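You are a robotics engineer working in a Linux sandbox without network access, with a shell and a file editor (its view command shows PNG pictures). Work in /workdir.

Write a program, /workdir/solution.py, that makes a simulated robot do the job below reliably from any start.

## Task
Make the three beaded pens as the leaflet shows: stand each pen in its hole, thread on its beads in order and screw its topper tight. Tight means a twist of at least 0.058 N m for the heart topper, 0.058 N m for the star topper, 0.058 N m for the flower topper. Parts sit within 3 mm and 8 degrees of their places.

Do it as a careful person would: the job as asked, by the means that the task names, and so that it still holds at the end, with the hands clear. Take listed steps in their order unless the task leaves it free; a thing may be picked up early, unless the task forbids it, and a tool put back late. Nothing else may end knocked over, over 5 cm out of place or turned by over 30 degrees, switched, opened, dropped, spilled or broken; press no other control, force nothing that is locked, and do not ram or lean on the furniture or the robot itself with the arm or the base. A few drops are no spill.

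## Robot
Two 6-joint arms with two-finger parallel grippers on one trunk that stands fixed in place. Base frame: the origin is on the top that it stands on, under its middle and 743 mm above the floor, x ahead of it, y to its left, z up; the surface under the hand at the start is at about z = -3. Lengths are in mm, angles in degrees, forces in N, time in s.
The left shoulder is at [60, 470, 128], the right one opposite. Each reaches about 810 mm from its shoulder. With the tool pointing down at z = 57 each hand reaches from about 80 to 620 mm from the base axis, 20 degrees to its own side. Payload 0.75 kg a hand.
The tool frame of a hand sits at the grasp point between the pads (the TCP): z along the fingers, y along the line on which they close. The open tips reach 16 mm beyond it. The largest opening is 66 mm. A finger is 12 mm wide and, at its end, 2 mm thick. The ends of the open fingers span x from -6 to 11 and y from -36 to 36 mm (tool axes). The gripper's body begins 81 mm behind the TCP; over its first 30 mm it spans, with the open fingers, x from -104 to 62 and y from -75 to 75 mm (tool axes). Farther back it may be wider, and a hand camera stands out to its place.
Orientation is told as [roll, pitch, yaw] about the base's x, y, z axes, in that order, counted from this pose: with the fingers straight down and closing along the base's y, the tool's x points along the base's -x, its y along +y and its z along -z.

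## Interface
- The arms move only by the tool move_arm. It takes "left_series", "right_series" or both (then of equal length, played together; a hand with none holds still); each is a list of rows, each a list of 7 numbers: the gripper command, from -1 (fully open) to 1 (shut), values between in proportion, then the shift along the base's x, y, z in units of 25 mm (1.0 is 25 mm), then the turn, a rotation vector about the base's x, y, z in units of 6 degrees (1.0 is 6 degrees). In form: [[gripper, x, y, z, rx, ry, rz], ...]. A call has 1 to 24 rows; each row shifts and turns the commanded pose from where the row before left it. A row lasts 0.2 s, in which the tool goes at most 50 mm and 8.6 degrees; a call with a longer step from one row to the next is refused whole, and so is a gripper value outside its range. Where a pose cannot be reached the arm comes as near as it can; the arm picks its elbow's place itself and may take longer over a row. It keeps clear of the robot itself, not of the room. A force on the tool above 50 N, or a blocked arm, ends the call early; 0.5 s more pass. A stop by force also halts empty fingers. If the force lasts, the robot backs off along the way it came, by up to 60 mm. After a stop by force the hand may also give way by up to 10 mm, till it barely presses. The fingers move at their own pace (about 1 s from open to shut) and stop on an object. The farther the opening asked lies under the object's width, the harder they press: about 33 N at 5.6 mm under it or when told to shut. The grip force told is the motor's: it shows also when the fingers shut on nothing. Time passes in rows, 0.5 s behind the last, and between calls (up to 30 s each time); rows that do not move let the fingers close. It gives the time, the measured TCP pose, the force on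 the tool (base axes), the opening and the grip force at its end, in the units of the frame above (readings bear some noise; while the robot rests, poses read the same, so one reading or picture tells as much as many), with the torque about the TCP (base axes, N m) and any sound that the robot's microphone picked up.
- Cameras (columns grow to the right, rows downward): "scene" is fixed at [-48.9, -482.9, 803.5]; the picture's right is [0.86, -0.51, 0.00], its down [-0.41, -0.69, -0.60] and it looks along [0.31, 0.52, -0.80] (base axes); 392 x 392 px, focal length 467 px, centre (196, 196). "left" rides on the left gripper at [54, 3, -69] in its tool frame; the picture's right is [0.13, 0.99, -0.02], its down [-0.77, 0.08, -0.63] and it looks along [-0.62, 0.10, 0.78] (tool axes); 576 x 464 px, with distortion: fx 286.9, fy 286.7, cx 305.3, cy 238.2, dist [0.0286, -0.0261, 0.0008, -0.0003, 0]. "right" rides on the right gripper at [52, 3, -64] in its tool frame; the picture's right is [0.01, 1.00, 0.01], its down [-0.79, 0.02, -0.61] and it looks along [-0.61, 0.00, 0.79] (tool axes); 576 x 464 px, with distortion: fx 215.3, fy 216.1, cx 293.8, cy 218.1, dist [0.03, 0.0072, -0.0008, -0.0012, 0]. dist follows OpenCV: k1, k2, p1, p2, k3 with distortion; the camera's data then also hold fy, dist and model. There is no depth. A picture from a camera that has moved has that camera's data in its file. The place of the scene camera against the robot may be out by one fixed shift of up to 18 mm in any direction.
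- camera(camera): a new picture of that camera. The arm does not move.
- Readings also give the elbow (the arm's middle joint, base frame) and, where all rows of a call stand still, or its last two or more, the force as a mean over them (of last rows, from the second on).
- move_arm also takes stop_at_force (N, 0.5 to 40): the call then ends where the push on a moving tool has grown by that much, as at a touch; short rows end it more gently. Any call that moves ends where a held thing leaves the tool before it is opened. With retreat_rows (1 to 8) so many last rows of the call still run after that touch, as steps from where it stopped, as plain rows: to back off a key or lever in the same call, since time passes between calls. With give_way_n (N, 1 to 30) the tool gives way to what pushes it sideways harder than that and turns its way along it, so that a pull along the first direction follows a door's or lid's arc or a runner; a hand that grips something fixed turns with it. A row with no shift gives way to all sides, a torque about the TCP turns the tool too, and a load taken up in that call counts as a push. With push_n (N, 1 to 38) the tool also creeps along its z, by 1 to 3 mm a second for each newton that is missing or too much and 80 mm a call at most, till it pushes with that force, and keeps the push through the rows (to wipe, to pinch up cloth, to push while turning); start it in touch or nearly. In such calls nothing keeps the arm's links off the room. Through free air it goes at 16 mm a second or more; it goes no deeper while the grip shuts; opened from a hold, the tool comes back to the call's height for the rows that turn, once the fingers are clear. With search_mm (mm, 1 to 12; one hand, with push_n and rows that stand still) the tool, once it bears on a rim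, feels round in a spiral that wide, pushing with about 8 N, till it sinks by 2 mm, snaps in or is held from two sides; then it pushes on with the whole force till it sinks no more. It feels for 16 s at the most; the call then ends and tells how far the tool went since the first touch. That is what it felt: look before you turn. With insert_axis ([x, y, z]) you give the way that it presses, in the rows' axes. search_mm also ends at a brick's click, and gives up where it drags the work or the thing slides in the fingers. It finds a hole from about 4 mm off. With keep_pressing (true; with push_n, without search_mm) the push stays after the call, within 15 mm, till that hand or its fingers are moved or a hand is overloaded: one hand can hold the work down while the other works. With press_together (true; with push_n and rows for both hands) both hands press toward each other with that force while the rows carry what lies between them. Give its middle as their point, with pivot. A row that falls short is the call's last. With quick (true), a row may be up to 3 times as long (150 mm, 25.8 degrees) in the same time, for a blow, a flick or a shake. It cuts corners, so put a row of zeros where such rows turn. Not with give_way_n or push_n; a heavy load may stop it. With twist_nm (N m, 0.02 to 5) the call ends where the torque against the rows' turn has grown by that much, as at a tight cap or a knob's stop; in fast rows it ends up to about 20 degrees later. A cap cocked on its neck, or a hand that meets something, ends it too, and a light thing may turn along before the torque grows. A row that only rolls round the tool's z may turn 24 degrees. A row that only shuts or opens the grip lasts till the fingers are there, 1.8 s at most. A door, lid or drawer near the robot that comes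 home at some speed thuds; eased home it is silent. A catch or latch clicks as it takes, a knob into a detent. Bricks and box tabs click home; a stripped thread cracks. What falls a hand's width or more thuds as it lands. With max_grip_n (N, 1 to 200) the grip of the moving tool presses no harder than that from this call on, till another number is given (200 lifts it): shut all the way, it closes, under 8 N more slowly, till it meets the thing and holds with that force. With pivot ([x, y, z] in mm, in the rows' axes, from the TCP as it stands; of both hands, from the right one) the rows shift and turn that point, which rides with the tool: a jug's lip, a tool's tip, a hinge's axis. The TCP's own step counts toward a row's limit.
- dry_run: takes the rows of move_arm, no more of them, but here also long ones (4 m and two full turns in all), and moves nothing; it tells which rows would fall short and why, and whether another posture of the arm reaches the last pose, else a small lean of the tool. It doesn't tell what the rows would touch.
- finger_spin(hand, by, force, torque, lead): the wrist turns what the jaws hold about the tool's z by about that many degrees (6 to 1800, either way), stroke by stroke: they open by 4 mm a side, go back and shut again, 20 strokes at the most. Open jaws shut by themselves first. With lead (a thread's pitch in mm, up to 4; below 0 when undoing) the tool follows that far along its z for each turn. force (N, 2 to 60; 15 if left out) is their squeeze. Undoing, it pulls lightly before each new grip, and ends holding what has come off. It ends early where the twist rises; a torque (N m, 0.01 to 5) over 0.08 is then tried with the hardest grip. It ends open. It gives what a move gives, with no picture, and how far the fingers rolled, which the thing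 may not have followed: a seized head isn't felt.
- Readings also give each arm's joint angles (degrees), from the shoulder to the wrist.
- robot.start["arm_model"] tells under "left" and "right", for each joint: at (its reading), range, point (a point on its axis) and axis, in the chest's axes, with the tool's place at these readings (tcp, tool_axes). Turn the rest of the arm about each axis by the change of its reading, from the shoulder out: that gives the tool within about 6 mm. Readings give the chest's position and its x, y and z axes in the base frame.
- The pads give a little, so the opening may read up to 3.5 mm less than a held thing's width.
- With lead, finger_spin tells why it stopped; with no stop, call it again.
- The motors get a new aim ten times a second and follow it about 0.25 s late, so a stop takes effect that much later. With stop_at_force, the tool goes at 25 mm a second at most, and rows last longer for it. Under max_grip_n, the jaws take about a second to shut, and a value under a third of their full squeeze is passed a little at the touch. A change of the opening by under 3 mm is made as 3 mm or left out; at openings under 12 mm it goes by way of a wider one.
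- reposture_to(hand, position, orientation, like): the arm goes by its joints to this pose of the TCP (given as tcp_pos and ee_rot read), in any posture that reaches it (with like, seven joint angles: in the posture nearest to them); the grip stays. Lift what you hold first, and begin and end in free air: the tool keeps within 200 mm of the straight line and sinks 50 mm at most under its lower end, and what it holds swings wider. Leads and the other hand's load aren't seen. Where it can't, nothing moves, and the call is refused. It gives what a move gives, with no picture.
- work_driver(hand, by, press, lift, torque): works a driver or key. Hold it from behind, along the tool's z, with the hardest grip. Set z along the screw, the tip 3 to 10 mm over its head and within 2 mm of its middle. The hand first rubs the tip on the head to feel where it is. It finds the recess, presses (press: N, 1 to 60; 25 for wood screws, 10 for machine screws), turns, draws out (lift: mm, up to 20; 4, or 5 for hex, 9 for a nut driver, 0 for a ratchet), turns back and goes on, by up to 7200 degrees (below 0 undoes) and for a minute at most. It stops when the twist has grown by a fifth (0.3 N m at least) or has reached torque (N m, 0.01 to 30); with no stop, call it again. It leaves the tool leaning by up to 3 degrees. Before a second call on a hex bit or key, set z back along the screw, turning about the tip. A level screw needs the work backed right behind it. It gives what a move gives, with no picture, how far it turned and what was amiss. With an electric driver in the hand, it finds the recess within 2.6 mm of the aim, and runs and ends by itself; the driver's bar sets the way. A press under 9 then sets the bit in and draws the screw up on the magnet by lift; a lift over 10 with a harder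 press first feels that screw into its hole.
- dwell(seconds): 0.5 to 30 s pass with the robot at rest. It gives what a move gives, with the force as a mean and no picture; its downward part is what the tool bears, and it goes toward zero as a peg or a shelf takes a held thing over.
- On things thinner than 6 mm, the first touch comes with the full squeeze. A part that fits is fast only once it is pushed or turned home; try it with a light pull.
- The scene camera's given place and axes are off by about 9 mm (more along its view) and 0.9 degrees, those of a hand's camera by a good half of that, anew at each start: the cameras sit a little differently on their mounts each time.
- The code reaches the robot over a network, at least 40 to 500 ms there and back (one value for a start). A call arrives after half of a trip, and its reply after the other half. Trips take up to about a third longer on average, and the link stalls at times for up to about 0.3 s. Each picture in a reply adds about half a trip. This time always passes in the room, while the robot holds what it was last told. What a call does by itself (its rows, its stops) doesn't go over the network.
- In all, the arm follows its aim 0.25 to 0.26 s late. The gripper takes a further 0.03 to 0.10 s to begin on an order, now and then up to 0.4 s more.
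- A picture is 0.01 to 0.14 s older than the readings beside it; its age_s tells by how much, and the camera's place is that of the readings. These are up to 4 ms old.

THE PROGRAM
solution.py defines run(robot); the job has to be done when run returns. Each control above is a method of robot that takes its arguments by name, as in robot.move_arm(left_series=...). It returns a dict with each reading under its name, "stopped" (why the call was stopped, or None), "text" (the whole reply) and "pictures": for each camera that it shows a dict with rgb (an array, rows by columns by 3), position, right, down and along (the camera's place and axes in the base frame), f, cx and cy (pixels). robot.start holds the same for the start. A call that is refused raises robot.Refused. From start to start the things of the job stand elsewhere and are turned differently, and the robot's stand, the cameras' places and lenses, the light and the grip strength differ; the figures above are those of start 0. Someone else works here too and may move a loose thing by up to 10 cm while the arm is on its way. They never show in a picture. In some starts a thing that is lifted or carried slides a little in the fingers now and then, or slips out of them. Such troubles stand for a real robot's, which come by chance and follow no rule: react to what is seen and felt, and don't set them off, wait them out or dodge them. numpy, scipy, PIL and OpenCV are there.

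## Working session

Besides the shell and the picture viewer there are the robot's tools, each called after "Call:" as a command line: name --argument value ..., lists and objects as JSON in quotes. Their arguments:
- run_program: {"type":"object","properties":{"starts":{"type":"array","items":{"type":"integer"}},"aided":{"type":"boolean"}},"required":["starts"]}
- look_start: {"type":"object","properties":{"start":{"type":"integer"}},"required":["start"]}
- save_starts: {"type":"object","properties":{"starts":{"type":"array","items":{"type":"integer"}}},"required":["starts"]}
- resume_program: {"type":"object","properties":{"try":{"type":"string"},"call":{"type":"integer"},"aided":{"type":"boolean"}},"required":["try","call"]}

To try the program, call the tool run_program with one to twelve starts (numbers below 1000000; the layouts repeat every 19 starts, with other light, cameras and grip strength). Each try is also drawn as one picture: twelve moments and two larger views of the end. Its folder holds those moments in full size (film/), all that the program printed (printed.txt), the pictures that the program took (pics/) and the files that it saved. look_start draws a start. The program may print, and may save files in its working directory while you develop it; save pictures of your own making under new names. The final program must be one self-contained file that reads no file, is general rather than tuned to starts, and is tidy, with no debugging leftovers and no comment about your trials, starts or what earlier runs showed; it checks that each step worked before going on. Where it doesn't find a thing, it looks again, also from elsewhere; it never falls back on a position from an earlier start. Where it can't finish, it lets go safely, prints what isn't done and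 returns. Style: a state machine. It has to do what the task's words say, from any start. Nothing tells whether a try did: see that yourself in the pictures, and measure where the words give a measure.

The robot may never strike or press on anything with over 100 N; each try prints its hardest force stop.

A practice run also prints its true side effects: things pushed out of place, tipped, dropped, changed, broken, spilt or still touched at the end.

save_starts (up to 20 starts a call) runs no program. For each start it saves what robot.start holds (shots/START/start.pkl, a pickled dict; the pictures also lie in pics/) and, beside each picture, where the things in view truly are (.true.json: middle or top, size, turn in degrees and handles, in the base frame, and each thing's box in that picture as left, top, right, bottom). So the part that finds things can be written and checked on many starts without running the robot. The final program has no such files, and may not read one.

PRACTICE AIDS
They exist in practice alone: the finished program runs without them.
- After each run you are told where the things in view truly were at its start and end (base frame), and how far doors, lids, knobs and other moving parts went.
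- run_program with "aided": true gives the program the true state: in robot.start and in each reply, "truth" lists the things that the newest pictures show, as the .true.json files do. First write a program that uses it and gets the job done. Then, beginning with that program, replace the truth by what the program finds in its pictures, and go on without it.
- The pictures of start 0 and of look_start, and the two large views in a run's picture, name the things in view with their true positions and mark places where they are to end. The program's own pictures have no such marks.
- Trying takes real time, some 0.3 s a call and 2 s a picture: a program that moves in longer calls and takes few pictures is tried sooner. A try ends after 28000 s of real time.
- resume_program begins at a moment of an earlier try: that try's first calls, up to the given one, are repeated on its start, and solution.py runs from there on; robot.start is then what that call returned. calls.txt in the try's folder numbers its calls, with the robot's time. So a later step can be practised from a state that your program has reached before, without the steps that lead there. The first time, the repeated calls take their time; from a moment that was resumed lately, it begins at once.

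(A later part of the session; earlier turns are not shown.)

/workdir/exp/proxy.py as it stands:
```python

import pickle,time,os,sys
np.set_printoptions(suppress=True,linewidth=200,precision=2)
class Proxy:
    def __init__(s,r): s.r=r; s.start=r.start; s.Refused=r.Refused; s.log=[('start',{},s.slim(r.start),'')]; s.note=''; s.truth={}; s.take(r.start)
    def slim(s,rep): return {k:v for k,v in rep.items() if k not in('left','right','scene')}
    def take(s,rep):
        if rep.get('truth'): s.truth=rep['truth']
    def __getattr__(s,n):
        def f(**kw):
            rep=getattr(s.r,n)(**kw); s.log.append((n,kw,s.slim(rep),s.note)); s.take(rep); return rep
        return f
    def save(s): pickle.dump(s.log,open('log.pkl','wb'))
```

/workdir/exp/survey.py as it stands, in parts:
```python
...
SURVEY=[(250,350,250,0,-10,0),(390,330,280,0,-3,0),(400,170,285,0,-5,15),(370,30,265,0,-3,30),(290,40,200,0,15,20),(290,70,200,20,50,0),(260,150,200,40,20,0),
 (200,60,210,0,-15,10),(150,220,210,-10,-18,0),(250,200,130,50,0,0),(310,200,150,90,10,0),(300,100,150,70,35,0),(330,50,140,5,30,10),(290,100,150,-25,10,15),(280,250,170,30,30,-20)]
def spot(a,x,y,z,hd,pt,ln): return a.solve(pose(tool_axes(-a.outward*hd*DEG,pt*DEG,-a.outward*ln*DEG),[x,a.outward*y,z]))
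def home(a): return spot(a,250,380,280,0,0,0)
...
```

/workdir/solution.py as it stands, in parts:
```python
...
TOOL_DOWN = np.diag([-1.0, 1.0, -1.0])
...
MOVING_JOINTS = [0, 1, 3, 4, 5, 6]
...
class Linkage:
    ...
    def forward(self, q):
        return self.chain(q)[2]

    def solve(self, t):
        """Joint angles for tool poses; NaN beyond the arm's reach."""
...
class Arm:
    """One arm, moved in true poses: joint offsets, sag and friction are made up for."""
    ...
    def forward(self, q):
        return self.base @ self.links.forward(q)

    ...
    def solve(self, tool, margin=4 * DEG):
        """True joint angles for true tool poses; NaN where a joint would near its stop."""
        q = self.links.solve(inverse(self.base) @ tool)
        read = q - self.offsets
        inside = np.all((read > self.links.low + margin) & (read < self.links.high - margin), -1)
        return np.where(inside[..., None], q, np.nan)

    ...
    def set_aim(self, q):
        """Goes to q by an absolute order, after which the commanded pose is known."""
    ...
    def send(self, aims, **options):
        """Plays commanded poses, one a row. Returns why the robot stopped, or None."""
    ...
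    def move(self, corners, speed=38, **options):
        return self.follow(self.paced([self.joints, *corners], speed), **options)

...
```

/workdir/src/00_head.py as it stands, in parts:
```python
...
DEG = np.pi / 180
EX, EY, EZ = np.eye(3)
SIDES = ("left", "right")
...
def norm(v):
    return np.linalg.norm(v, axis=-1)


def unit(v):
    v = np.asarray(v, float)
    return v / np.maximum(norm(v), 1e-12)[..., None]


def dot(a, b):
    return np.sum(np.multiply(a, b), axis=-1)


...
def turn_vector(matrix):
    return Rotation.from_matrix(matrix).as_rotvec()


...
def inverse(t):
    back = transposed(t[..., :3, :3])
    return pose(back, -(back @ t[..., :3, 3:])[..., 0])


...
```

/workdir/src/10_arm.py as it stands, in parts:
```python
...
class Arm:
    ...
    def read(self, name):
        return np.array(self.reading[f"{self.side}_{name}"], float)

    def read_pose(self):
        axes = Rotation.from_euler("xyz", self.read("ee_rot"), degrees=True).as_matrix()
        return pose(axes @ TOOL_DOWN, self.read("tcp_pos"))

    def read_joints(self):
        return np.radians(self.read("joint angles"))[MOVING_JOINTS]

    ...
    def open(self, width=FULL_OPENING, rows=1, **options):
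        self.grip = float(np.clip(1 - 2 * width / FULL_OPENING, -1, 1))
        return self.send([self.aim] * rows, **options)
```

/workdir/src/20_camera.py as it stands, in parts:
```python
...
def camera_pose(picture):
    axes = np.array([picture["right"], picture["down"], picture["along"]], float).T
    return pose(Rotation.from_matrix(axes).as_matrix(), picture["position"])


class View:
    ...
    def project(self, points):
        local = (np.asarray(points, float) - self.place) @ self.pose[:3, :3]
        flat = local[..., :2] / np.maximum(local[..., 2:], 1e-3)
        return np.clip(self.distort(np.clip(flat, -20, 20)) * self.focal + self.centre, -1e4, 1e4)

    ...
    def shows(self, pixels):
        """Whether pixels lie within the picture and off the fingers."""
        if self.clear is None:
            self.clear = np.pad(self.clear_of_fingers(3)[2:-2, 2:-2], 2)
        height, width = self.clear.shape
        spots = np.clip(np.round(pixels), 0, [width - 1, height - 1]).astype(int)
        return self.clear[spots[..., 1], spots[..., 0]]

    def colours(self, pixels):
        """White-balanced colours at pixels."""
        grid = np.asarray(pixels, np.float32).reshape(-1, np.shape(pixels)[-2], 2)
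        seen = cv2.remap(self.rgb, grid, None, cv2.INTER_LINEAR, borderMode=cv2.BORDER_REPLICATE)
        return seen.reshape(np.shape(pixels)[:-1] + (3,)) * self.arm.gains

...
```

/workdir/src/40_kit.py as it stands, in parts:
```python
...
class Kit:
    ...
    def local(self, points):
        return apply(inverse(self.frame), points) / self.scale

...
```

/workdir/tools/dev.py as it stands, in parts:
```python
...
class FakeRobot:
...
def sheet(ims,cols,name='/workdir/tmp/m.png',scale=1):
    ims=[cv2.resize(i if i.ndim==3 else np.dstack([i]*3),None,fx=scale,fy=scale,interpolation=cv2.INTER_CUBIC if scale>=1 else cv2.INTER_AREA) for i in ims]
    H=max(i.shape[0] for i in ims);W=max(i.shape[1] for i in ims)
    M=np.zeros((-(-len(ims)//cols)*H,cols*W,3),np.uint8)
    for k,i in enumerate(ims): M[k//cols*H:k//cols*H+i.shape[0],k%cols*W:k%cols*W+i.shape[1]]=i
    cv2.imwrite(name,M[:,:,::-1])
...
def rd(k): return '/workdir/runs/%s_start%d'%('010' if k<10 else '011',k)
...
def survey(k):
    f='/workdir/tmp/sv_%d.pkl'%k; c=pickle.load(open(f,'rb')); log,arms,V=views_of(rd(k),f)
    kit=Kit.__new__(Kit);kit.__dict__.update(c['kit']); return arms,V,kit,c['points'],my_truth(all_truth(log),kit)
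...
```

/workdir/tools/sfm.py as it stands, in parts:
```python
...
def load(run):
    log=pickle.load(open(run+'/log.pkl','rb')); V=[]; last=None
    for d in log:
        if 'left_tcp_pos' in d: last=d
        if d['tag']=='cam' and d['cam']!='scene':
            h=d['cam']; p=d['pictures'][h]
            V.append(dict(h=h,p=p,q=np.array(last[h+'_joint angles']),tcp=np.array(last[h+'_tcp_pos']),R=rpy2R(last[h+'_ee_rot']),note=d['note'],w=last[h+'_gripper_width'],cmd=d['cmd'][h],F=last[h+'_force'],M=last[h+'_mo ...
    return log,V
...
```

```bash
cd /workdir && cat > tmp/a.py <<'E'
exec(open('/workdir/tools/dev.py').read())
exec(open('/workdir/exp/survey.py').read())
for k in range(0,19,2):
    log=pickle.load(open(rd(k)+'/log.pkl','rb'))
    r=FakeRobot(log[0][2]); arms={h:Arm(r,h) for h in SIDES}; E={h:[] for h in SIDES}; i={h:0 for h in SIDES}; last={h:home(arms[h]) for h in SIDES}
    for n,kw,d,note in log:
        if 'left_tcp_pos' in d:
            for a in arms.values(): a.reading=d
        if n=='camera' and kw['camera']!='scene':
            h=kw['camera'];a=arms[h];q=spot(a,*SURVEY[i[h]]);i[h]+=1
            E[h].append(((a.joints-q)/DEG,np.sign(q-last[h])));last[h]=q
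    for h in SIDES:
        e,s=np.moveaxis(np.array(E[h]),1,0)
        co=np.array([np.linalg.lstsq(np.c_[np.ones(len(e)),s[:,j]],e[:,j],rcond=None)[0] for j in range(6)])
        print(k,h[0],'bias',co[:,0],'dir',co[:,1],'res',(e-co[:,0]-co[:,1]*s).std(0))
E
python3 tmp/a.py
```

```text
0 l bias [-0.07  0.08 -0.13  0.    0.09 -0.03] dir [ 0.01  0.04  0.08 -0.07 -0.02 -0.02] res [0.1  0.13 0.17 0.14 0.18 0.19]
0 r bias [-0.05  0.12 -0.21  0.03  0.1  -0.01] dir [ 0.    0.02  0.14 -0.12 -0.01 -0.03] res [0.09 0.13 0.22 0.13 0.14 0.22]
2 l bias [ 0.03  0.17 -0.24  0.03  0.04  0.01] dir [-0.01  0.08  0.27  0.01  0.04 -0.04] res [0.13 0.18 0.23 0.23 0.23 0.26]
2 r bias [ 0.01  0.01 -0.1  -0.01  0.08  0.06] dir [ 0.01  0.11  0.05 -0.08  0.08 -0.05] res [0.13 0.11 0.15 0.18 0.17 0.24]
4 l bias [-0.05  0.09 -0.09 -0.03  0.07  0.05] dir [ 0.09  0.07  0.03 -0.1  -0.01 -0.06] res [0.09 0.11 0.14 0.14 0.13 0.21]
4 r bias [-0.03  0.05  0.06 -0.03 -0.09  0.06] dir [ 0.   -0.01  0.11 -0.   -0.01 -0.1 ] res [0.08 0.1  0.15 0.19 0.18 0.21]
6 l bias [-0.01  0.11 -0.04 -0.03  0.04  0.04] dir [-0.03 -0.04  0.05 -0.04 -0.04 -0.05] res [0.09 0.1  0.15 0.21 0.16 0.19]
6 r bias [-0.06  0.04 -0.07 -0.01  0.    0.05] dir [ 0.    0.05  0.07 -0.09  0.02  0.  ] res [0.1  0.1  0.15 0.19 0.15 0.17]
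8 l bias [ 0.03  0.03 -0.02  0.01  0.07 -0.05] dir [-0.    0.    0.06 -0.03  0.    0.14] res [0.07 0.09 0.19 0.12 0.19 0.12]
8 r bias [-0.1   0.15 -0.11  0.02  0.04 -0.08] dir [ 0.07 -0.06 -0.02 -0.08  0.01 -0.  ] res [0.11 0.17 0.23 0.18 0.2  0.29]
10 l bias [ 0.02  0.01 -0.05  0.02  0.01 -0.01] dir [ 0.09  0.08  0.18 -0.09  0.02  0.01] res [0.13 0.14 0.18 0.19 0.17 0.29]
10 r bias [ 0.05  0.05 -0.03 -0.01  0.02  0.06] dir [ 0.07 -0.03  0.07 -0.03 -0.01 -0.07] res [0.08 0.14 0.16 0.21 0.12 0.25]
12 l bias [ 0.01  0.08 -0.12  0.03  0.08  0.06] dir [ 0.05 -0.01  0.09 -0.1  -0.   -0.01] res [0.09 0.16 0.26 0.11 0.19 0.17]
12 r bias [-0.09  0.11 -0.16 -0.01  0.12 -0.05] dir [ 0.06  0.05  0.18 -0.01  0.01  0.03] res [0.07 0.08 0.13 0.13 0.21 0.19]
14 l bias [-0.02  0.1   0.06 -0.03 -0.08 -0.02] dir [ 0.01  0.02  0.1  -0.02 -0.02  0.11] res [0.08 0.11 0.21 0.12 0.25 0.22]
14 r bias [-0.07  0.13 -0.19  0.06  0.14 -0.04] dir [ 0.05 -0.02 -0.02 -0.13 -0.01 -0.07] res [0.12 0.1  0.21 0.13 0.21 0.23]
16 l bias [ 0.01  0.05 -0.02 -0.07  0.04  0.07] dir [ 0.03  0.06 -0.   -0.04  0.02 -0.  ] res [0.11 0.13 0.15 0.13 0.14 0.25]
16 r bias [-0.02  0.08 -0.11 -0.06  0.06  0.02] dir [ 0.02  0.04  0.17 -0.02  0.07 -0.1 ] res [0.11 0.09 0.13 0.17 0.18 0.23]
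18 l bias [-0.02  0.12 -0.14 -0.03  0.04  0.  ] dir [ 0.06  0.05  0.01 -0.03 -0.01  0.05] res [0.09 0.09 0.13 0.15 0.17 0.18]
18 r bias [ 0.04  0.08  0.03 -0.07 -0.03  0.13] dir [ 0.02 -0.09  0.08  0.02  0.04 -0.06] res [0.1  0.12 0.16 0.19 0.13 0.19]
```

```bash
cd /workdir && cat > exp/e6.py <<'E'
def order(a): return a.links.solve(a.aim)
def main(robot):
    a=Arm(robot,'left');a.set_aim(home(a));rng=np.random.default_rng(0)
    out=[]
    q0=spot(a,330,40,200,50,10,0)
    a.move([spot(a,330,40,230,50,10,0),q0])
    for j in (4,3,0,1,2,5):
        o=order(a);rec=[]
        st=0.06 if j not in(1,2) else 0.15
        for d in [1]*14+[-1]*18+[1]*4:
            o[j]+=d*st*DEG
            a.send([a.links.forward(o)])
            rec.append((o.copy()/DEG,a.joints/DEG))
        out.append(rec)
    pickle.dump(out,open('out.pkl','wb'))
E
cat src/*.py exp/proxy.py exp/survey.py exp/e6.py > solution.py
```

```text
(no output)
```

Call:
run_program --starts '[0]' --aided true

```text
start 0: the program ran to its end; ended at 186 s after 218 calls; force stops 0; side effects: none; picture: runs/012_start0/film.png
truly, at the start (base frame, mm): pink pen middle [311.0, 182.0, 25.0], turned -92.0 degrees; white bead middle [230.0, -261.0, 20.0], turned -2.0 degrees; red bead middle [354.0, -315.0, 20.0], turned 25.0 degrees; pink bead middle [169.0, -64.0, 7.0], turned -93.0 degrees; purple pen middle [309.0, 126.0, 25.0], turned -92.0 degrees; blue bead middle [153.0, -289.0, 7.0], turned -149.0 degrees; white bead middle [441.0, 24.0, 20.0], turned 5.0 degrees; purple bead middle [198.0, -118.0, 7.0], turned 102.0 degrees; teal pen middle [313.0, 238.0, 25.0], turned -92.0 degrees; yellow bead middle [401.0, -120.0, 20.0], turned 160.0 degrees; teal bead middle [275.0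, -204.0, 20.0], turned -23.0 degrees; white bead middle [272.0, -64.0, 20.0], turned -142.0 degrees; heart topper middle [165.0, -197.0, 4.0], turned 141.0 degrees; star topper middle [161.0, 51.0, 4.0], turned -112.0 degrees; flower topper middle [144.0, -48.0, 4.0], turned 99.0 degrees; pen stand middle [331.0, -37.0, 32.0], turned -92.0 degrees
truly, at the end (base frame, mm): pink pen middle [311.0, 182.0, 25.0], turned -92.0 degrees; white bead middle [230.0, -261.0, 20.0], turned -2.0 degrees; red bead middle [354.0, -315.0, 20.0], turned 25.0 degrees; pink bead middle [169.0, -64.0, 7.0], turned -93.0 degrees; purple pen middle [309.0, 126.0, 25.0], turned -92.0 degrees; blue bead middle [153.0, -289.0, 7.0], turned -149.0 degrees; white bead middle [441.0, 24.0, 20.0], turned 5.0 degrees; purple bead middle [198.0, -118.0, 7.0], turned 102.0 degrees; teal pen middle [313.0, 238.0, 25.0], turned -92.0 degrees; yellow bead middle [401.0, -120.0, 20.0], turned 160.0 degrees; teal bead middle [275.0, -204.0, 20.0], turned -23.0 degrees; white bead middle [272.0, -64.0, 20.0], turned -142.0 degrees; heart topper middle [165.0, -197.0, 4.0], turned 141.0 degrees; star topper middle [161.0, 51.0, 4.0], turned -112.0 degrees; flower topper middle [144.0, -48.0, 4.0], turned 99.0 degrees; pen stand middle [331.0, -37.0, 32.0], turned -92.0 degrees
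```

```bash
cd /workdir && python3 -c "import matplotlib; print(matplotlib.__version__)"; cat > tmp/a.py <<'E'
exec(open('/workdir/tools/dev.py').read())
np.set_printoptions(linewidth=260)
out=pickle.load(open('runs/012_start0/out.pkl','rb'))
for j,rec in zip((4,3,0,1,2,5),out):
    o,q=np.moveaxis(np.array(rec),1,0)
    print(j,'cmd',((o[:,j]-o[0,j])*100).round().astype(int));print(j,'got',((q[:,j]-q[0,j])*100).round().astype(int),'lag0 %.2f'%(q[0,j]-o[0,j]),'others',np.ptp(q,axis=0))
E
python3 tmp/a.py
```

```text
4 cmd [  0   6  12  18  24  30  36  42  48  54  60  66  72  78  72  66  60  54  48  42  36  30  24  18  12   6   0  -6 -12 -18 -24 -30 -24 -18 -12  -6]
4 got [ 0  0 -2 -8 29 29 29 29 29 63 63 63 63 54 68 70 70 70 70 70 70 70 65 65 65 33 33 33 33 33 33 33 20 11 11 11] lag0 -0.17 others [0.17 0.13 0.31 0.36 0.78 0.09]
3 cmd [  0   6  12  18  24  30  36  42  48  54  60  66  72  78  72  66  60  54  48  42  36  30  24  18  12   6   0  -6 -12 -18 -24 -30 -24 -18 -12  -6]
3 got [ 0  0  0  0  0  0  0 53 52 52 52 52 52 70 78 77 77 78 77 78 78 39 40 40 40 40 40 40 40 14 14 14 14 14 14 12] lag0 -0.04 others [0.09 0.1  0.4  0.79 0.52 0.13]
0 cmd [  0   6  12  18  24  30  36  42  48  54  60  66  72  78  72  66  60  54  48  42  36  30  24  18  12   6   0  -6 -12 -18 -24 -30 -24 -18 -12  -6]
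0 got [  0   0   7  13  14  29  29  41  41  49  49  57  64  72  72  72  72  69  69  56  56  53  36  25  25  16  16   7   5  -2 -14 -19 -17 -18 -12  -5] lag0 -0.09 others [0.91 0.11 0.21 0.34 0.39 0.45]
1 cmd [  0  15  30  45  60  75  90 105 120 135 150 165 180 195 180 165 150 135 120 105  90  75  60  45  30  15   0 -15 -30 -45 -60 -75 -60 -45 -30 -15]
1 got [ 0  2 -6  3  2 -3 -2 -1  3  1  1 27 27 42 47 45 43 43 46 48 42 45 44 48 43 45 42 42 42 45 22  9  9 13 14 12] lag0 1.65 others [0.22 0.55 0.34 0.23 0.58 0.15]
2 cmd [  0  15  30  45  60  75  90 105 120 135 150 165 180 195 180 165 150 135 120 105  90  75  60  45  30  15   0 -15 -30 -45 -60 -75 -60 -45 -30 -15]
2 got [  0  30  41  52  60 110 110 136 135 135 134 147 155 202 204 196 181 165 160 142 138 131  88  78  81  87  62  -6   5   1  -1   9   9  -2   1   1] lag0 0.09 others [0.15 0.11 2.1  0.28 0.66 0.14]
5 cmd [  0   6  12  18  24  30  36  42  48  54  60  66  72  78  72  66  60  54  48  42  36  30  24  18  12   6   0  -6 -12 -18 -24 -30 -24 -18 -12  -6]
5 got [  0  -1  -1  -1  -1  -1  32  32  32  32  32  32  59  59  61  61  61  61  61  61  61  61  61  22  22  22  22  22  22  22 -21 -21 -21 -21 -21 -21] lag0 0.04 others [0.03 0.08 0.14 0.08 0.16 0.82]Traceback (most recent call last):
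  File "<string>", line 1, in <module>
    import matplotlib; print(matplotlib.__version__)
    ^^^^^^^^^^^^^^^^^
ModuleNotFoundError: No module named 'matplotlib'
```

```bash
cd /workdir && cat > tmp/a.py <<'E'
exec(open('/workdir/tools/dev.py').read())
np.set_printoptions(linewidth=260)
out=pickle.load(open('runs/012_start0/out.pkl','rb'))
log=pickle.load(open('runs/012_start0/log.pkl','rb'));a=Arm(FakeRobot(log[0][2]),'left')
for j,rec in zip((4,3,0,1,2,5),out):
    if j not in (4,2,5): continue
    o,q=np.moveaxis(np.array(rec),1,0)
    print(j,'cmd',((o[:,j]-o[0,j])*100).round().astype(int));print(((q-q[0])*100).round().astype(int).T)
    if j!=5: print(((a.links.forward(q*DEG)[:,:3,3]-a.links.forward(o*DEG)[:,:3,3])*10).round().astype(int).T)
print(log[10][2]['text'][:700], log[10][1])
E
python3 tmp/a.py
```

```text
4 cmd [  0   6  12  18  24  30  36  42  48  54  60  66  72  78  72  66  60  54  48  42  36  30  24  18  12   6   0  -6 -12 -18 -24 -30 -24 -18 -12  -6]
[[  0   0   6   6   2   2   2   2   2  15  15  15  15  14  14  14  14  14  14  14  14  14  15  15  15  17  17  17  17  17  17  16  13  14  14  14]
 [  0   0  -3  -4  -4  -4  -4  -4  -4  -2  -2  -2  -2  -2   6   7   7   7   7   7   7   7   1   1   1  -1  -1  -1  -1  -1  -1  -1  -6  -6  -6  -6]
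 [  0   0  16  22  24  24  24  24  24  23  23  23  23  31  20  17  17  17  17  17  17  17  18  18  18  21  21  21  21  21  21  10  18  16  16  16]
 [  0   0   0   0  17  17  17  17  17 -19 -19 -19 -19 -19 -17 -17 -17 -17 -17 -17 -17 -17 -19 -19 -19 -14 -14 -14 -14 -14 -14 -15  -6  -8  -8  -8]
 [  0   0  -2  -8  29  29  29  29  29  63  63  63  63  54  68  70  70  70  70  70  70  70  65  65  65  33  33  33  33  33  33  33  20  11  11  11]
 [  0   0   6   6   1   1   1   1   1   8   8   8   8   7   6   6   6   6   6   6   6   6   7   7   7   9   9   9   9   9   9   8   4   5   5   5]]
[[  21   22   16   17    9   10   11   12   13    9   10   11   13   15   14   12   11   10    9    8    7    6    5    4    3    4    3    2    1    0   -1    1    2    5    6    7]
 [ -14  -16  -16  -18  -10  -12  -13  -15  -17   -9  -10  -12  -14  -16  -14  -12  -10   -9   -7   -5   -3   -2   -1    1    3   -6   -4   -2    0    1    3    3   -1   -6   -7   -9]
 [-179 -179 -184 -187 -189 -189 -189 -188 -188 -190 -190 -189 -189 -194 -195 -194 -195 -195 -196 -196 -197 -197 -192 -193 -193 -192 -192 -193 -193 -194 -194 -189 -187 -186 -185 -185]]
2 cmd [  0  15  30  45  60  75  90 105 120 135 150 165 180 195 180 165 150 135 120 105  90  75  60  45  30  15   0 -15 -30 -45 -60 -75 -60 -45 -30 -15]
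[[  0  -2  -1  -1   2  -2  -2  -1  -1  -1   0  -2   2  -1  -1  -2  -1  -1  -1  -1  -3   1   0  -4  -2  -2   1  -2   8   9  11  12  12  10   9   9]
 [  0  -3  -4  -2  -2  -1  -1  -8  -5   1   1  -3   2  -6  -6   0  -1  -4  -1  -4  -6  -6  -4   1   2  -3  -3   4  -3  -1   1  -5  -5   0  -2  -2]
 [  0  30  41  52  60 110 110 136 135 135 134 147 155 202 204 196 181 165 160 142 138 131  88  78  81  87  62  -6   5   1  -1   9   9  -2   1   1]
 [  0  -2  -5   9   0   5   5  -4   3   3  11   6  -2   0   0   2   3 -10 -10 -13   2  -8   0 -10  -4  -6 -10  -2 -17 -17 -10 -12 -12  -8  -8  -8]
 [  0  24  -6  10  13  -9  -9  35  11   5   5  17  26  -4  -6   6  32  33  35  36  -1  18  47  44   9  -2  14  53  21  23   2 -13 -13  13  12  12]
 [  0  -1   1  -1   4   1   1  -7  -7  -8   2  -9  -4  -6  -6  -7  -7  -6  -6  -6 -10  -4   2 -10  -9  -9   4  -2   0   1   2   3   3   1   0   0]]
[[  17   12   18   12   12   12   14    6   11   15   14   15   14   15   12   10    4    8    7    7   10    5    3    9   10    8    6    9    7    4    3    1    3    3    6    8]
 [ -23   -9  -19  -18  -19  -15  -18    0  -13  -19  -25  -20  -20  -18  -14   -9   -2    0    3    3   -6    0    0    3   -4   -1   -1   -4   -8   -6  -11   -8  -12  -12  -14  -18]
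 [-173 -180 -175 -175 -171 -191 -182 -184 -177 -173 -163 -159 -159 -170 -179 -189 -190 -187 -196 -191 -194 -200 -188 -195 -204 -212 -207 -185 -192 -201 -209 -218 -209 -200 -191 -182]]
5 cmd [  0   6  12  18  24  30  36  42  48  54  60  66  72  78  72  66  60  54  48  42  36  30  24  18  12   6   0  -6 -12 -18 -24 -30 -24 -18 -12  -6]
[[  0  -1  -1  -1  -1  -1   2   2   2   2   2   2   0   0   1   1   1   1   1   1   1   1   1   2   2   2   2   2   2   2  -1  -1  -1  -1  -1  -1]
 [  0  -2  -2  -2  -2  -2  -1  -1  -1  -1  -1  -1  -2  -2  -8  -8  -8  -8  -8  -8  -8  -8  -8  -4  -4  -4  -4  -4  -4  -4  -5  -5  -5  -5  -5  -5]
 [  0   3   3   3   3   3   2   2   2   2   2   2   3   3  14  14  14  14  14  14  14  14  14   8   8   8   8   8   8   8  10  10  10  10  10  10]
 [  0   0   0   0   0   0  -6  -6  -6  -6  -6  -6  -1  -1  -3  -3  -3  -3  -3  -3  -3  -3  -3  -6  -6  -6  -6  -6  -6  -6   2   2   2   2   2   2]
 [  0  -1  -1  -1  -1  -1   0   0   0   0   0   0  -1  -1 -15 -15 -15 -15 -15 -15 -15 -15 -15 -13 -13 -13 -13 -13 -13 -13 -15 -15 -15 -15 -15 -15]
 [  0  -1  -1  -1  -1  -1  32  32  32  32  32  32  59  59  61  61  61  61  61  61  61  61  61  22  22  22  22  22  22  22 -21 -21 -21 -21 -21 -21]]
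t: 12.6
left_tcp_pos: [328.2, 42.0, 202.4]
left_ee_rot: [-0.1, -10.1, -50.1]
left_force: [5.5, -7.6, -0.1]
left_moment: [-0.02, 0.04, -0.01]
left_gripper_width: 65.9
left_grip_force: 0.0
left_joint angles: [58.5, 22.8, 0.0, 63.9, -1.4, 83.4, 8.4]
left_elbow: [148.8, 324.0, 382.1]
right_tcp_pos: [381.6, -265.5, 238.4]
right_ee_rot: [-0.4, 0.5, 0.0]
right_force: [-1.8, -0.9, -2.1]
right_moment: [0.02, -0.04, -0.01]
right_gripper_width: 65.9
right_grip_force: 0.0
right_joint angles: [32.5, 4.7, 0.0, 82.3, 0.0, 93.8, 32.4]
right_elbow: [131.1, -425.0, 422.0]
left joints allow a turn about the tool's z of: [180.0, -160.0]
chest position: [0.0, 0.0, 128.1]
chest axes: [[1.0, 0.0, 0.0], [0.0, 1.0,  {'left_series': [[-1.0, -0.0042394192231063246, 0.006996822658324504, -0.0017504657297445192, 0.00851743239684454, 0.0052318783483648185, 0.00028424340464861686]]}
```

```bash
cd /workdir && cat > tmp/a.py <<'E'
exec(open('/workdir/tools/dev.py').read())
np.set_printoptions(linewidth=260)
log=pickle.load(open('runs/012_start0/log.pkl','rb'));a=Arm(FakeRobot(log[0][2]),'left')
D=[d for n,kw,d,_ in log[-216:]]
J=np.array([d['left_joint angles'] for d in D])[:,MOVING_JOINTS].reshape(6,36,6)
for i,j in enumerate((4,3,0,1,2,5)):
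    print(j);print(((J[i]-J[i,0])*10).round().astype(int).T[[j]+([4,1] if j==2 else [])],np.ptp(J[i],axis=0))
E=[]
for d in D:
    a.reading=d;A=a.read_pose();B=a.links.forward(a.read_joints());E.append(np.r_[A[:3,3]-B[:3,3],turn_vector(A[:3,:3]@B[:3,:3].T)/DEG])
print(np.mean(E,0),np.std(E,0))
E=[]
for k in (0,1,2):
  log=pickle.load(open(rd(k)+'/log.pkl','rb'));a=Arm(FakeRobot(log[0][2]),'left');E=[];F=[]
  for n,kw,d,note in log:
    if 'left_tcp_pos' in d: a.reading=d
    if n=='camera' and kw['camera']=='left':
        C=camera_pose(d['pictures']['left'])
        for L,A in((E,a.read_pose()),(F,a.links.forward(a.read_joints()))):
            B=inverse(A)@C;L.append(np.r_[B[:3,3]-a.bracket[:3,3],turn_vector(B[:3,:3]@a.bracket[:3,:3].T)/DEG])
  print('pose',np.mean(E,0),np.std(E,0),'joints',np.mean(F,0),np.std(F,0))
print({k:v for k,v in d['pictures'].get('left',log[0][2]['pictures']['left']).items() if k!='rgb'})
E
python3 tmp/a.py
```

```text
4
[[ 0  0  0 -1  3  3  3  3  3  7  7  7  7  6  6  6  6  6  6  6  6  6  6  6  6  3  3  3  3  3  3  3  3  2  2  2]] [0.2 0.  0.3 0.3 0.8 0.1]
3
[[0 0 0 0 0 0 0 5 5 5 5 5 5 7 8 8 8 8 8 8 8 4 4 4 4 4 4 4 4 1 1 1 1 1 1 1]] [0.  0.  0.3 0.8 0.5 0. ]
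0
[[ 0  0  0  1  1  2  2  4  4  5  5  5  6  7  7  7  7  7  7  5  5  5  3  2  2  1  1  0  0 -1 -2 -2 -2 -2 -1 -1]] [0.9 0.  0.  0.4 0.3 0.4]
1
[[0 0 0 0 0 0 0 0 0 0 0 2 2 4 4 4 4 4 4 5 5 5 5 4 5 5 4 5 5 5 2 1 1 1 1 1]] [0.2 0.5 0.2 0.2 0.6 0.1]
2
[[ 0  3  4  5  6 11 11 13 13 14 14 15 16 20 20 20 18 16 16 14 13 13  8  8  8  8  6  0  0  0  0  0  0  0  0  0]
 [ 0  3 -1  1  1 -1 -1  4  2  0  0  2  2  0  0  0  3  4  3  4  0  2  5  4  1  0  2  5  2  2  0 -1 -1  1  1  1]
 [ 0  0  0  0  0  0  0  0  0  0  0  0 -1 -1 -1 -1 -1 -1 -1  0  0  0  0  0  0  0  0  0  0  0  0  0  0  0  0  0]] [0.2 0.1 2.  0.3 0.6 0.1]
5
[[ 0  0  0  0  0  0  3  3  3  3  3  3  5  5  5  5  5  5  5  5  5  5  5  2  2  2  2  2  2  2 -2 -2 -2 -2 -2 -2]] [0.  0.1 0.  0.  0.1 0.7]
[ 0.11 -0.08 -0.05 -0.05 -0.03  0.05] [0.29 0.2  0.39 0.05 0.04 0.04]
pose [ 0.27  0.06  0.01  0.04 -0.06 -0.02] [0.27 0.1  0.17 0.04 0.04 0.02] joints [ 0.22 -0.09  0.19  0.07 -0.1  -0.06] [0.28 0.24 0.19 0.06 0.05 0.04]
pose [-0.03 -0.18 -0.06  0.02 -0.07  0.04] [0.2  0.18 0.14 0.03 0.04 0.04] joints [-0.06 -0.13 -0.03  0.01 -0.12 -0.02] [0.24 0.26 0.19 0.05 0.05 0.04]
pose [ 0.14 -0.01 -0.1   0.03 -0.01 -0.  ] [0.17 0.2  0.16 0.03 0.03 0.03] joints [ 0.05 -0.01  0.01  0.04 -0.07 -0.05] [0.27 0.17 0.24 0.06 0.04 0.03]
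{'position': array([348.3, 474. , 355.5]), 'right': array([-0.13,  0.99, -0.04]), 'down': array([0.85, 0.13, 0.51]), 'along': array([ 0.51,  0.03, -0.86]), 'f': 257.9, 'cx': 303.4, 'cy': 240.6, 'fy': 258.6, 'dist': array([ 0.01, -0.02,  0.  ,  0.  ,  0.  ]), 'model': 'radial', 'age_s': 0.112}
```

```bash
cd /workdir && cat > exp/e6.py <<'E'
def order(a): return a.links.solve(a.aim)
def rep(a,order):
        aim = a.links.forward(order)
        angles = Rotation.from_matrix(aim[:3, :3] @ TOOL_DOWN).as_euler("xyz", degrees=True)
        a.reading = a.robot.reposture_to(hand=a.side, position=aim[:3, 3].tolist(), orientation=angles.tolist(), like=np.insert(np.degrees(order), 2, 0).tolist()); a.aim=aim
def main(robot):
    a=Arm(robot,'left');a.set_aim(home(a));rng=np.random.default_rng(0)
    out=[]
    q0=spot(a,330,40,200,50,10,0)
    a.move([spot(a,330,40,230,50,10,0),q0])
    for j in (4,3,0,1,2,5):
        o=order(a);rec=[]
        st=0.088 if j not in(1,2) else 0.176
        for d in [1]*8+[-1]*10+[0]*2:
            o[j]+=d*st*DEG
            rep(a,o)
            rec.append((o.copy()/DEG,a.read_joints()/DEG))
        out.append(rec)
    pickle.dump(out,open('out.pkl','wb'))
E
cat src/*.py exp/proxy.py exp/survey.py exp/e6.py > solution.py
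```

```text
(no output)
```

Call:
run_program --starts '[0]' --aided true

```text
start 0: the program ran to its end; ended at 106 s after 122 calls; force stops 0; side effects: none; picture: runs/013_start0/film.png
truly, at the start (base frame, mm): pink pen middle [311.0, 182.0, 25.0], turned -92.0 degrees; white bead middle [230.0, -261.0, 20.0], turned -2.0 degrees; red bead middle [354.0, -315.0, 20.0], turned 25.0 degrees; pink bead middle [169.0, -64.0, 7.0], turned -93.0 degrees; purple pen middle [309.0, 126.0, 25.0], turned -92.0 degrees; blue bead middle [153.0, -289.0, 7.0], turned -149.0 degrees; white bead middle [441.0, 24.0, 20.0], turned 5.0 degrees; purple bead middle [198.0, -118.0, 7.0], turned 102.0 degrees; teal pen middle [313.0, 238.0, 25.0], turned -92.0 degrees; yellow bead middle [401.0, -120.0, 20.0], turned 160.0 degrees; teal bead middle [275.0, -204.0, 20.0], turned -23.0 degrees; white bead middle [272.0, -64.0, 20.0], turned -142.0 degrees; heart topper middle [165.0, -197.0, 4.0], turned 141.0 degrees; star topper middle [161.0, 51.0, 4.0], turned -112.0 degrees; flower topper middle [144.0, -48.0, 4.0], turned 99.0 degrees; pen stand middle [331.0, -37.0, 32.0], turned -92.0 degrees
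truly, at the end (base frame, mm): pink pen middle [311.0, 182.0, 25.0], turned -92.0 degrees; white bead middle [230.0, -261.0, 20.0], turned -2.0 degrees; red bead middle [354.0, -315.0, 20.0], turned 25.0 degrees; pink bead middle [169.0, -64.0, 7.0], turned -93.0 degrees; purple pen middle [309.0, 126.0, 25.0], turned -92.0 degrees; blue bead middle [153.0, -289.0, 7.0], turned -149.0 degrees; white bead middle [441.0, 24.0, 20.0], turned 5.0 degrees; purple bead middle [198.0, -118.0, 7.0], turned 102.0 degrees; teal pen middle [313.0, 238.0, 25.0], turned -92.0 degrees; yellow bead middle [401.0, -120.0, 20.0], turned 160.0 degrees; teal bead middle [275.0, -204.0, 20.0], turned -23.0 degrees; white bead middle [272.0, -64.0, 20.0], turned -142.0 degrees; heart topper middle [165.0, -197.0, 4.0], turned 141.0 degrees; star topper middle [161.0, 51.0, 4.0], turned -112.0 degrees; flower topper middle [144.0, -48.0, 4.0], turned 99.0 degrees; pen stand middle [331.0, -37.0, 32.0], turned -92.0 degrees
```

```bash
cd /workdir && cat > tmp/a.py <<'E'
exec(open('/workdir/tools/dev.py').read())
np.set_printoptions(linewidth=260)
out=pickle.load(open('runs/013_start0/out.pkl','rb'))
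for j,rec in zip((4,3,0,1,2,5),out):
    o,q=np.moveaxis(np.array(rec),1,0)
    print(j,'got',((q[:,j]-q[0,j])*10).round().astype(int),'others',np.ptp(q,axis=0));print('  lag',((q[:,j]-o[:,j])*100).round().astype(int))
E
python3 tmp/a.py; tail -3 runs/013_start0/calls.txt | cut -c1-150
```

```text
4 got [ 0  0  0 -1 -1 -1  0  4  4  4  4  4  4 -1 -1 -1 -1 -1 -1 -1] others [0.1 0.  0.3 0.3 0.5 0. ]
  lag [ 41  32  23   5  -4 -13 -12  19  28  37  46  55  63  22  31  40  49  57  57  57]
3 got [0 1 1 1 1 0 0 3 3 3 3 3 3 0 0 0 0 0 0 0] others [0.  0.  0.1 0.3 0.4 0. ]
  lag [ 15  16   7  -2 -10 -29 -38 -17  -8   1  10  18  27   6  15  24  32  41  41  41]
0 got [0 0 0 2 3 5 5 6 6 6 6 5 4 3 2 2 1 0 0 0] others [0.6 0.  0.  0.4 0.1 0.2]
  lag [ -9 -18 -26 -15 -14  -3 -12 -10  -2   7  16  15  14  12  11  20  19  18  18  18]
1 got [0 0 0 0 0 0 0 0 0 0 0 0 0 0 0 0 0 0 0 0] others [0.2 0.  0.4 0.1 0.7 0.1]
  lag [166 148 131 113  95  78  60  43  60  78  95 113 131 148 166 183 201 219 219 219]
2 got [ 0  2  2  5  8  8 12 12 12 12 12 10  9  8  3  3  2 -2 -2 -2] others [0.  0.  1.4 0.1 0.5 0. ]
  lag [12 15 -3  9 22  4 27  9 27 44 62 59 67 75 42 60 67 45 45 45]
5 got [ 0  0  3  3  3  3  3  3  3  3  3  3  3  3  3  3  0 -1 -1 -1] others [0.  0.  0.  0.2 0.  0.4]
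  lag [-20 -29  -7 -16 -25 -34 -43 -51 -43 -34 -25 -16  -7   1  10  19  -2  -3  -3  -3]
120 104.0 s reposture_to
121 104.8 s reposture_to
122 105.6 s reposture_to
```

```bash
cd /workdir
cat > tmp/a.py <<'E'
exec(open('/workdir/tools/dev.py').read())
ims=[]
for k in (0,3,4,18,13,15):
    arms,V,kit,P,T=survey(k)
    L=kit.local(P);C=P[(L[:,0]>130)&(L[:,0]<400)&(np.abs(L[:,1])<400)&(P[:,2]>kit.table+10)&(P[:,2]<kit.table+300)]
    rng=np.random.default_rng(0);tr=C[rng.integers(len(C),size=(300,3))];n=unit(np.cross(tr[:,1]-tr[:,0],tr[:,2]-tr[:,0]))
    on=(np.abs(dot(C-tr[:,:1],n[:,None]))<2)&(norm(n)>.5)[:,None];on=on[on.sum(1).argmax()];Q=C[on];c=Q.mean(0);n=np.linalg.svd(Q-c)[2][2];n*=-np.sign(n[0])
    ex=unit(np.cross(EZ,n));ey=np.cross(n,ex);c=c-ey*(c[2]-kit.table)/ey[2]
    u,v=(Q-c)@ex,(Q-c)@ey
    print(k,len(C),on.sum(),c,'lean',np.arcsin(n[2])/DEG,'yaw',np.arctan2(-n[1],-n[0])/DEG,u.min().round(),u.max().round(),v.min().round(),v.max().round())
    w,h,res=520,320,.8
    a,b=np.meshgrid((np.arange(int(w/res))+.5)*res-w/2,300-(np.arange(int(h/res))+.5)*res);G=c+a[...,None]*ex+b[...,None]*ey
    S=0;W=1e-30
    for v in V:
        px=v.project(G);d=G-v.place;wt=v.shows(px)*(v.focal[0]*np.sqrt(np.maximum(-dot(unit(d),n),0))/norm(d))**8
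        S=S+v.colours(px)*wt[...,None];W=W+wt[...,None]
    ims.append((S/W*200).clip(0,255).astype(np.uint8))
sheet(ims,3)
E
python3 tmp/a.py
```

```text
0 499 471 [505.36  24.83  -1.82] lean 29.939336514828547 yaw 1.0610229832451583 -227.0 181.0 17.0 301.0
3 624 595 [475.25   8.21  -2.47] lean 29.955661783746617 yaw 1.1258941096431325 -233.0 155.0 14.0 299.0
4 387 370 [444.82  92.82  -2.14] lean 29.940059604678485 yaw -4.082589399161892 -231.0 144.0 14.0 281.0
18 507 471 [486.21 -36.11  -1.94] lean 29.894253948953043 yaw -8.539448986558888 -146.0 247.0 12.0 289.0
13 534 516 [498.83 -51.34  -4.23] lean 29.996875975053268 yaw -3.072697153976007 -125.0 233.0 13.0 281.0
15 538 513 [425.42  73.41  -7.46] lean 29.909303937482907 yaw -4.080471879714586 -230.0 140.0 14.0 285.0
```

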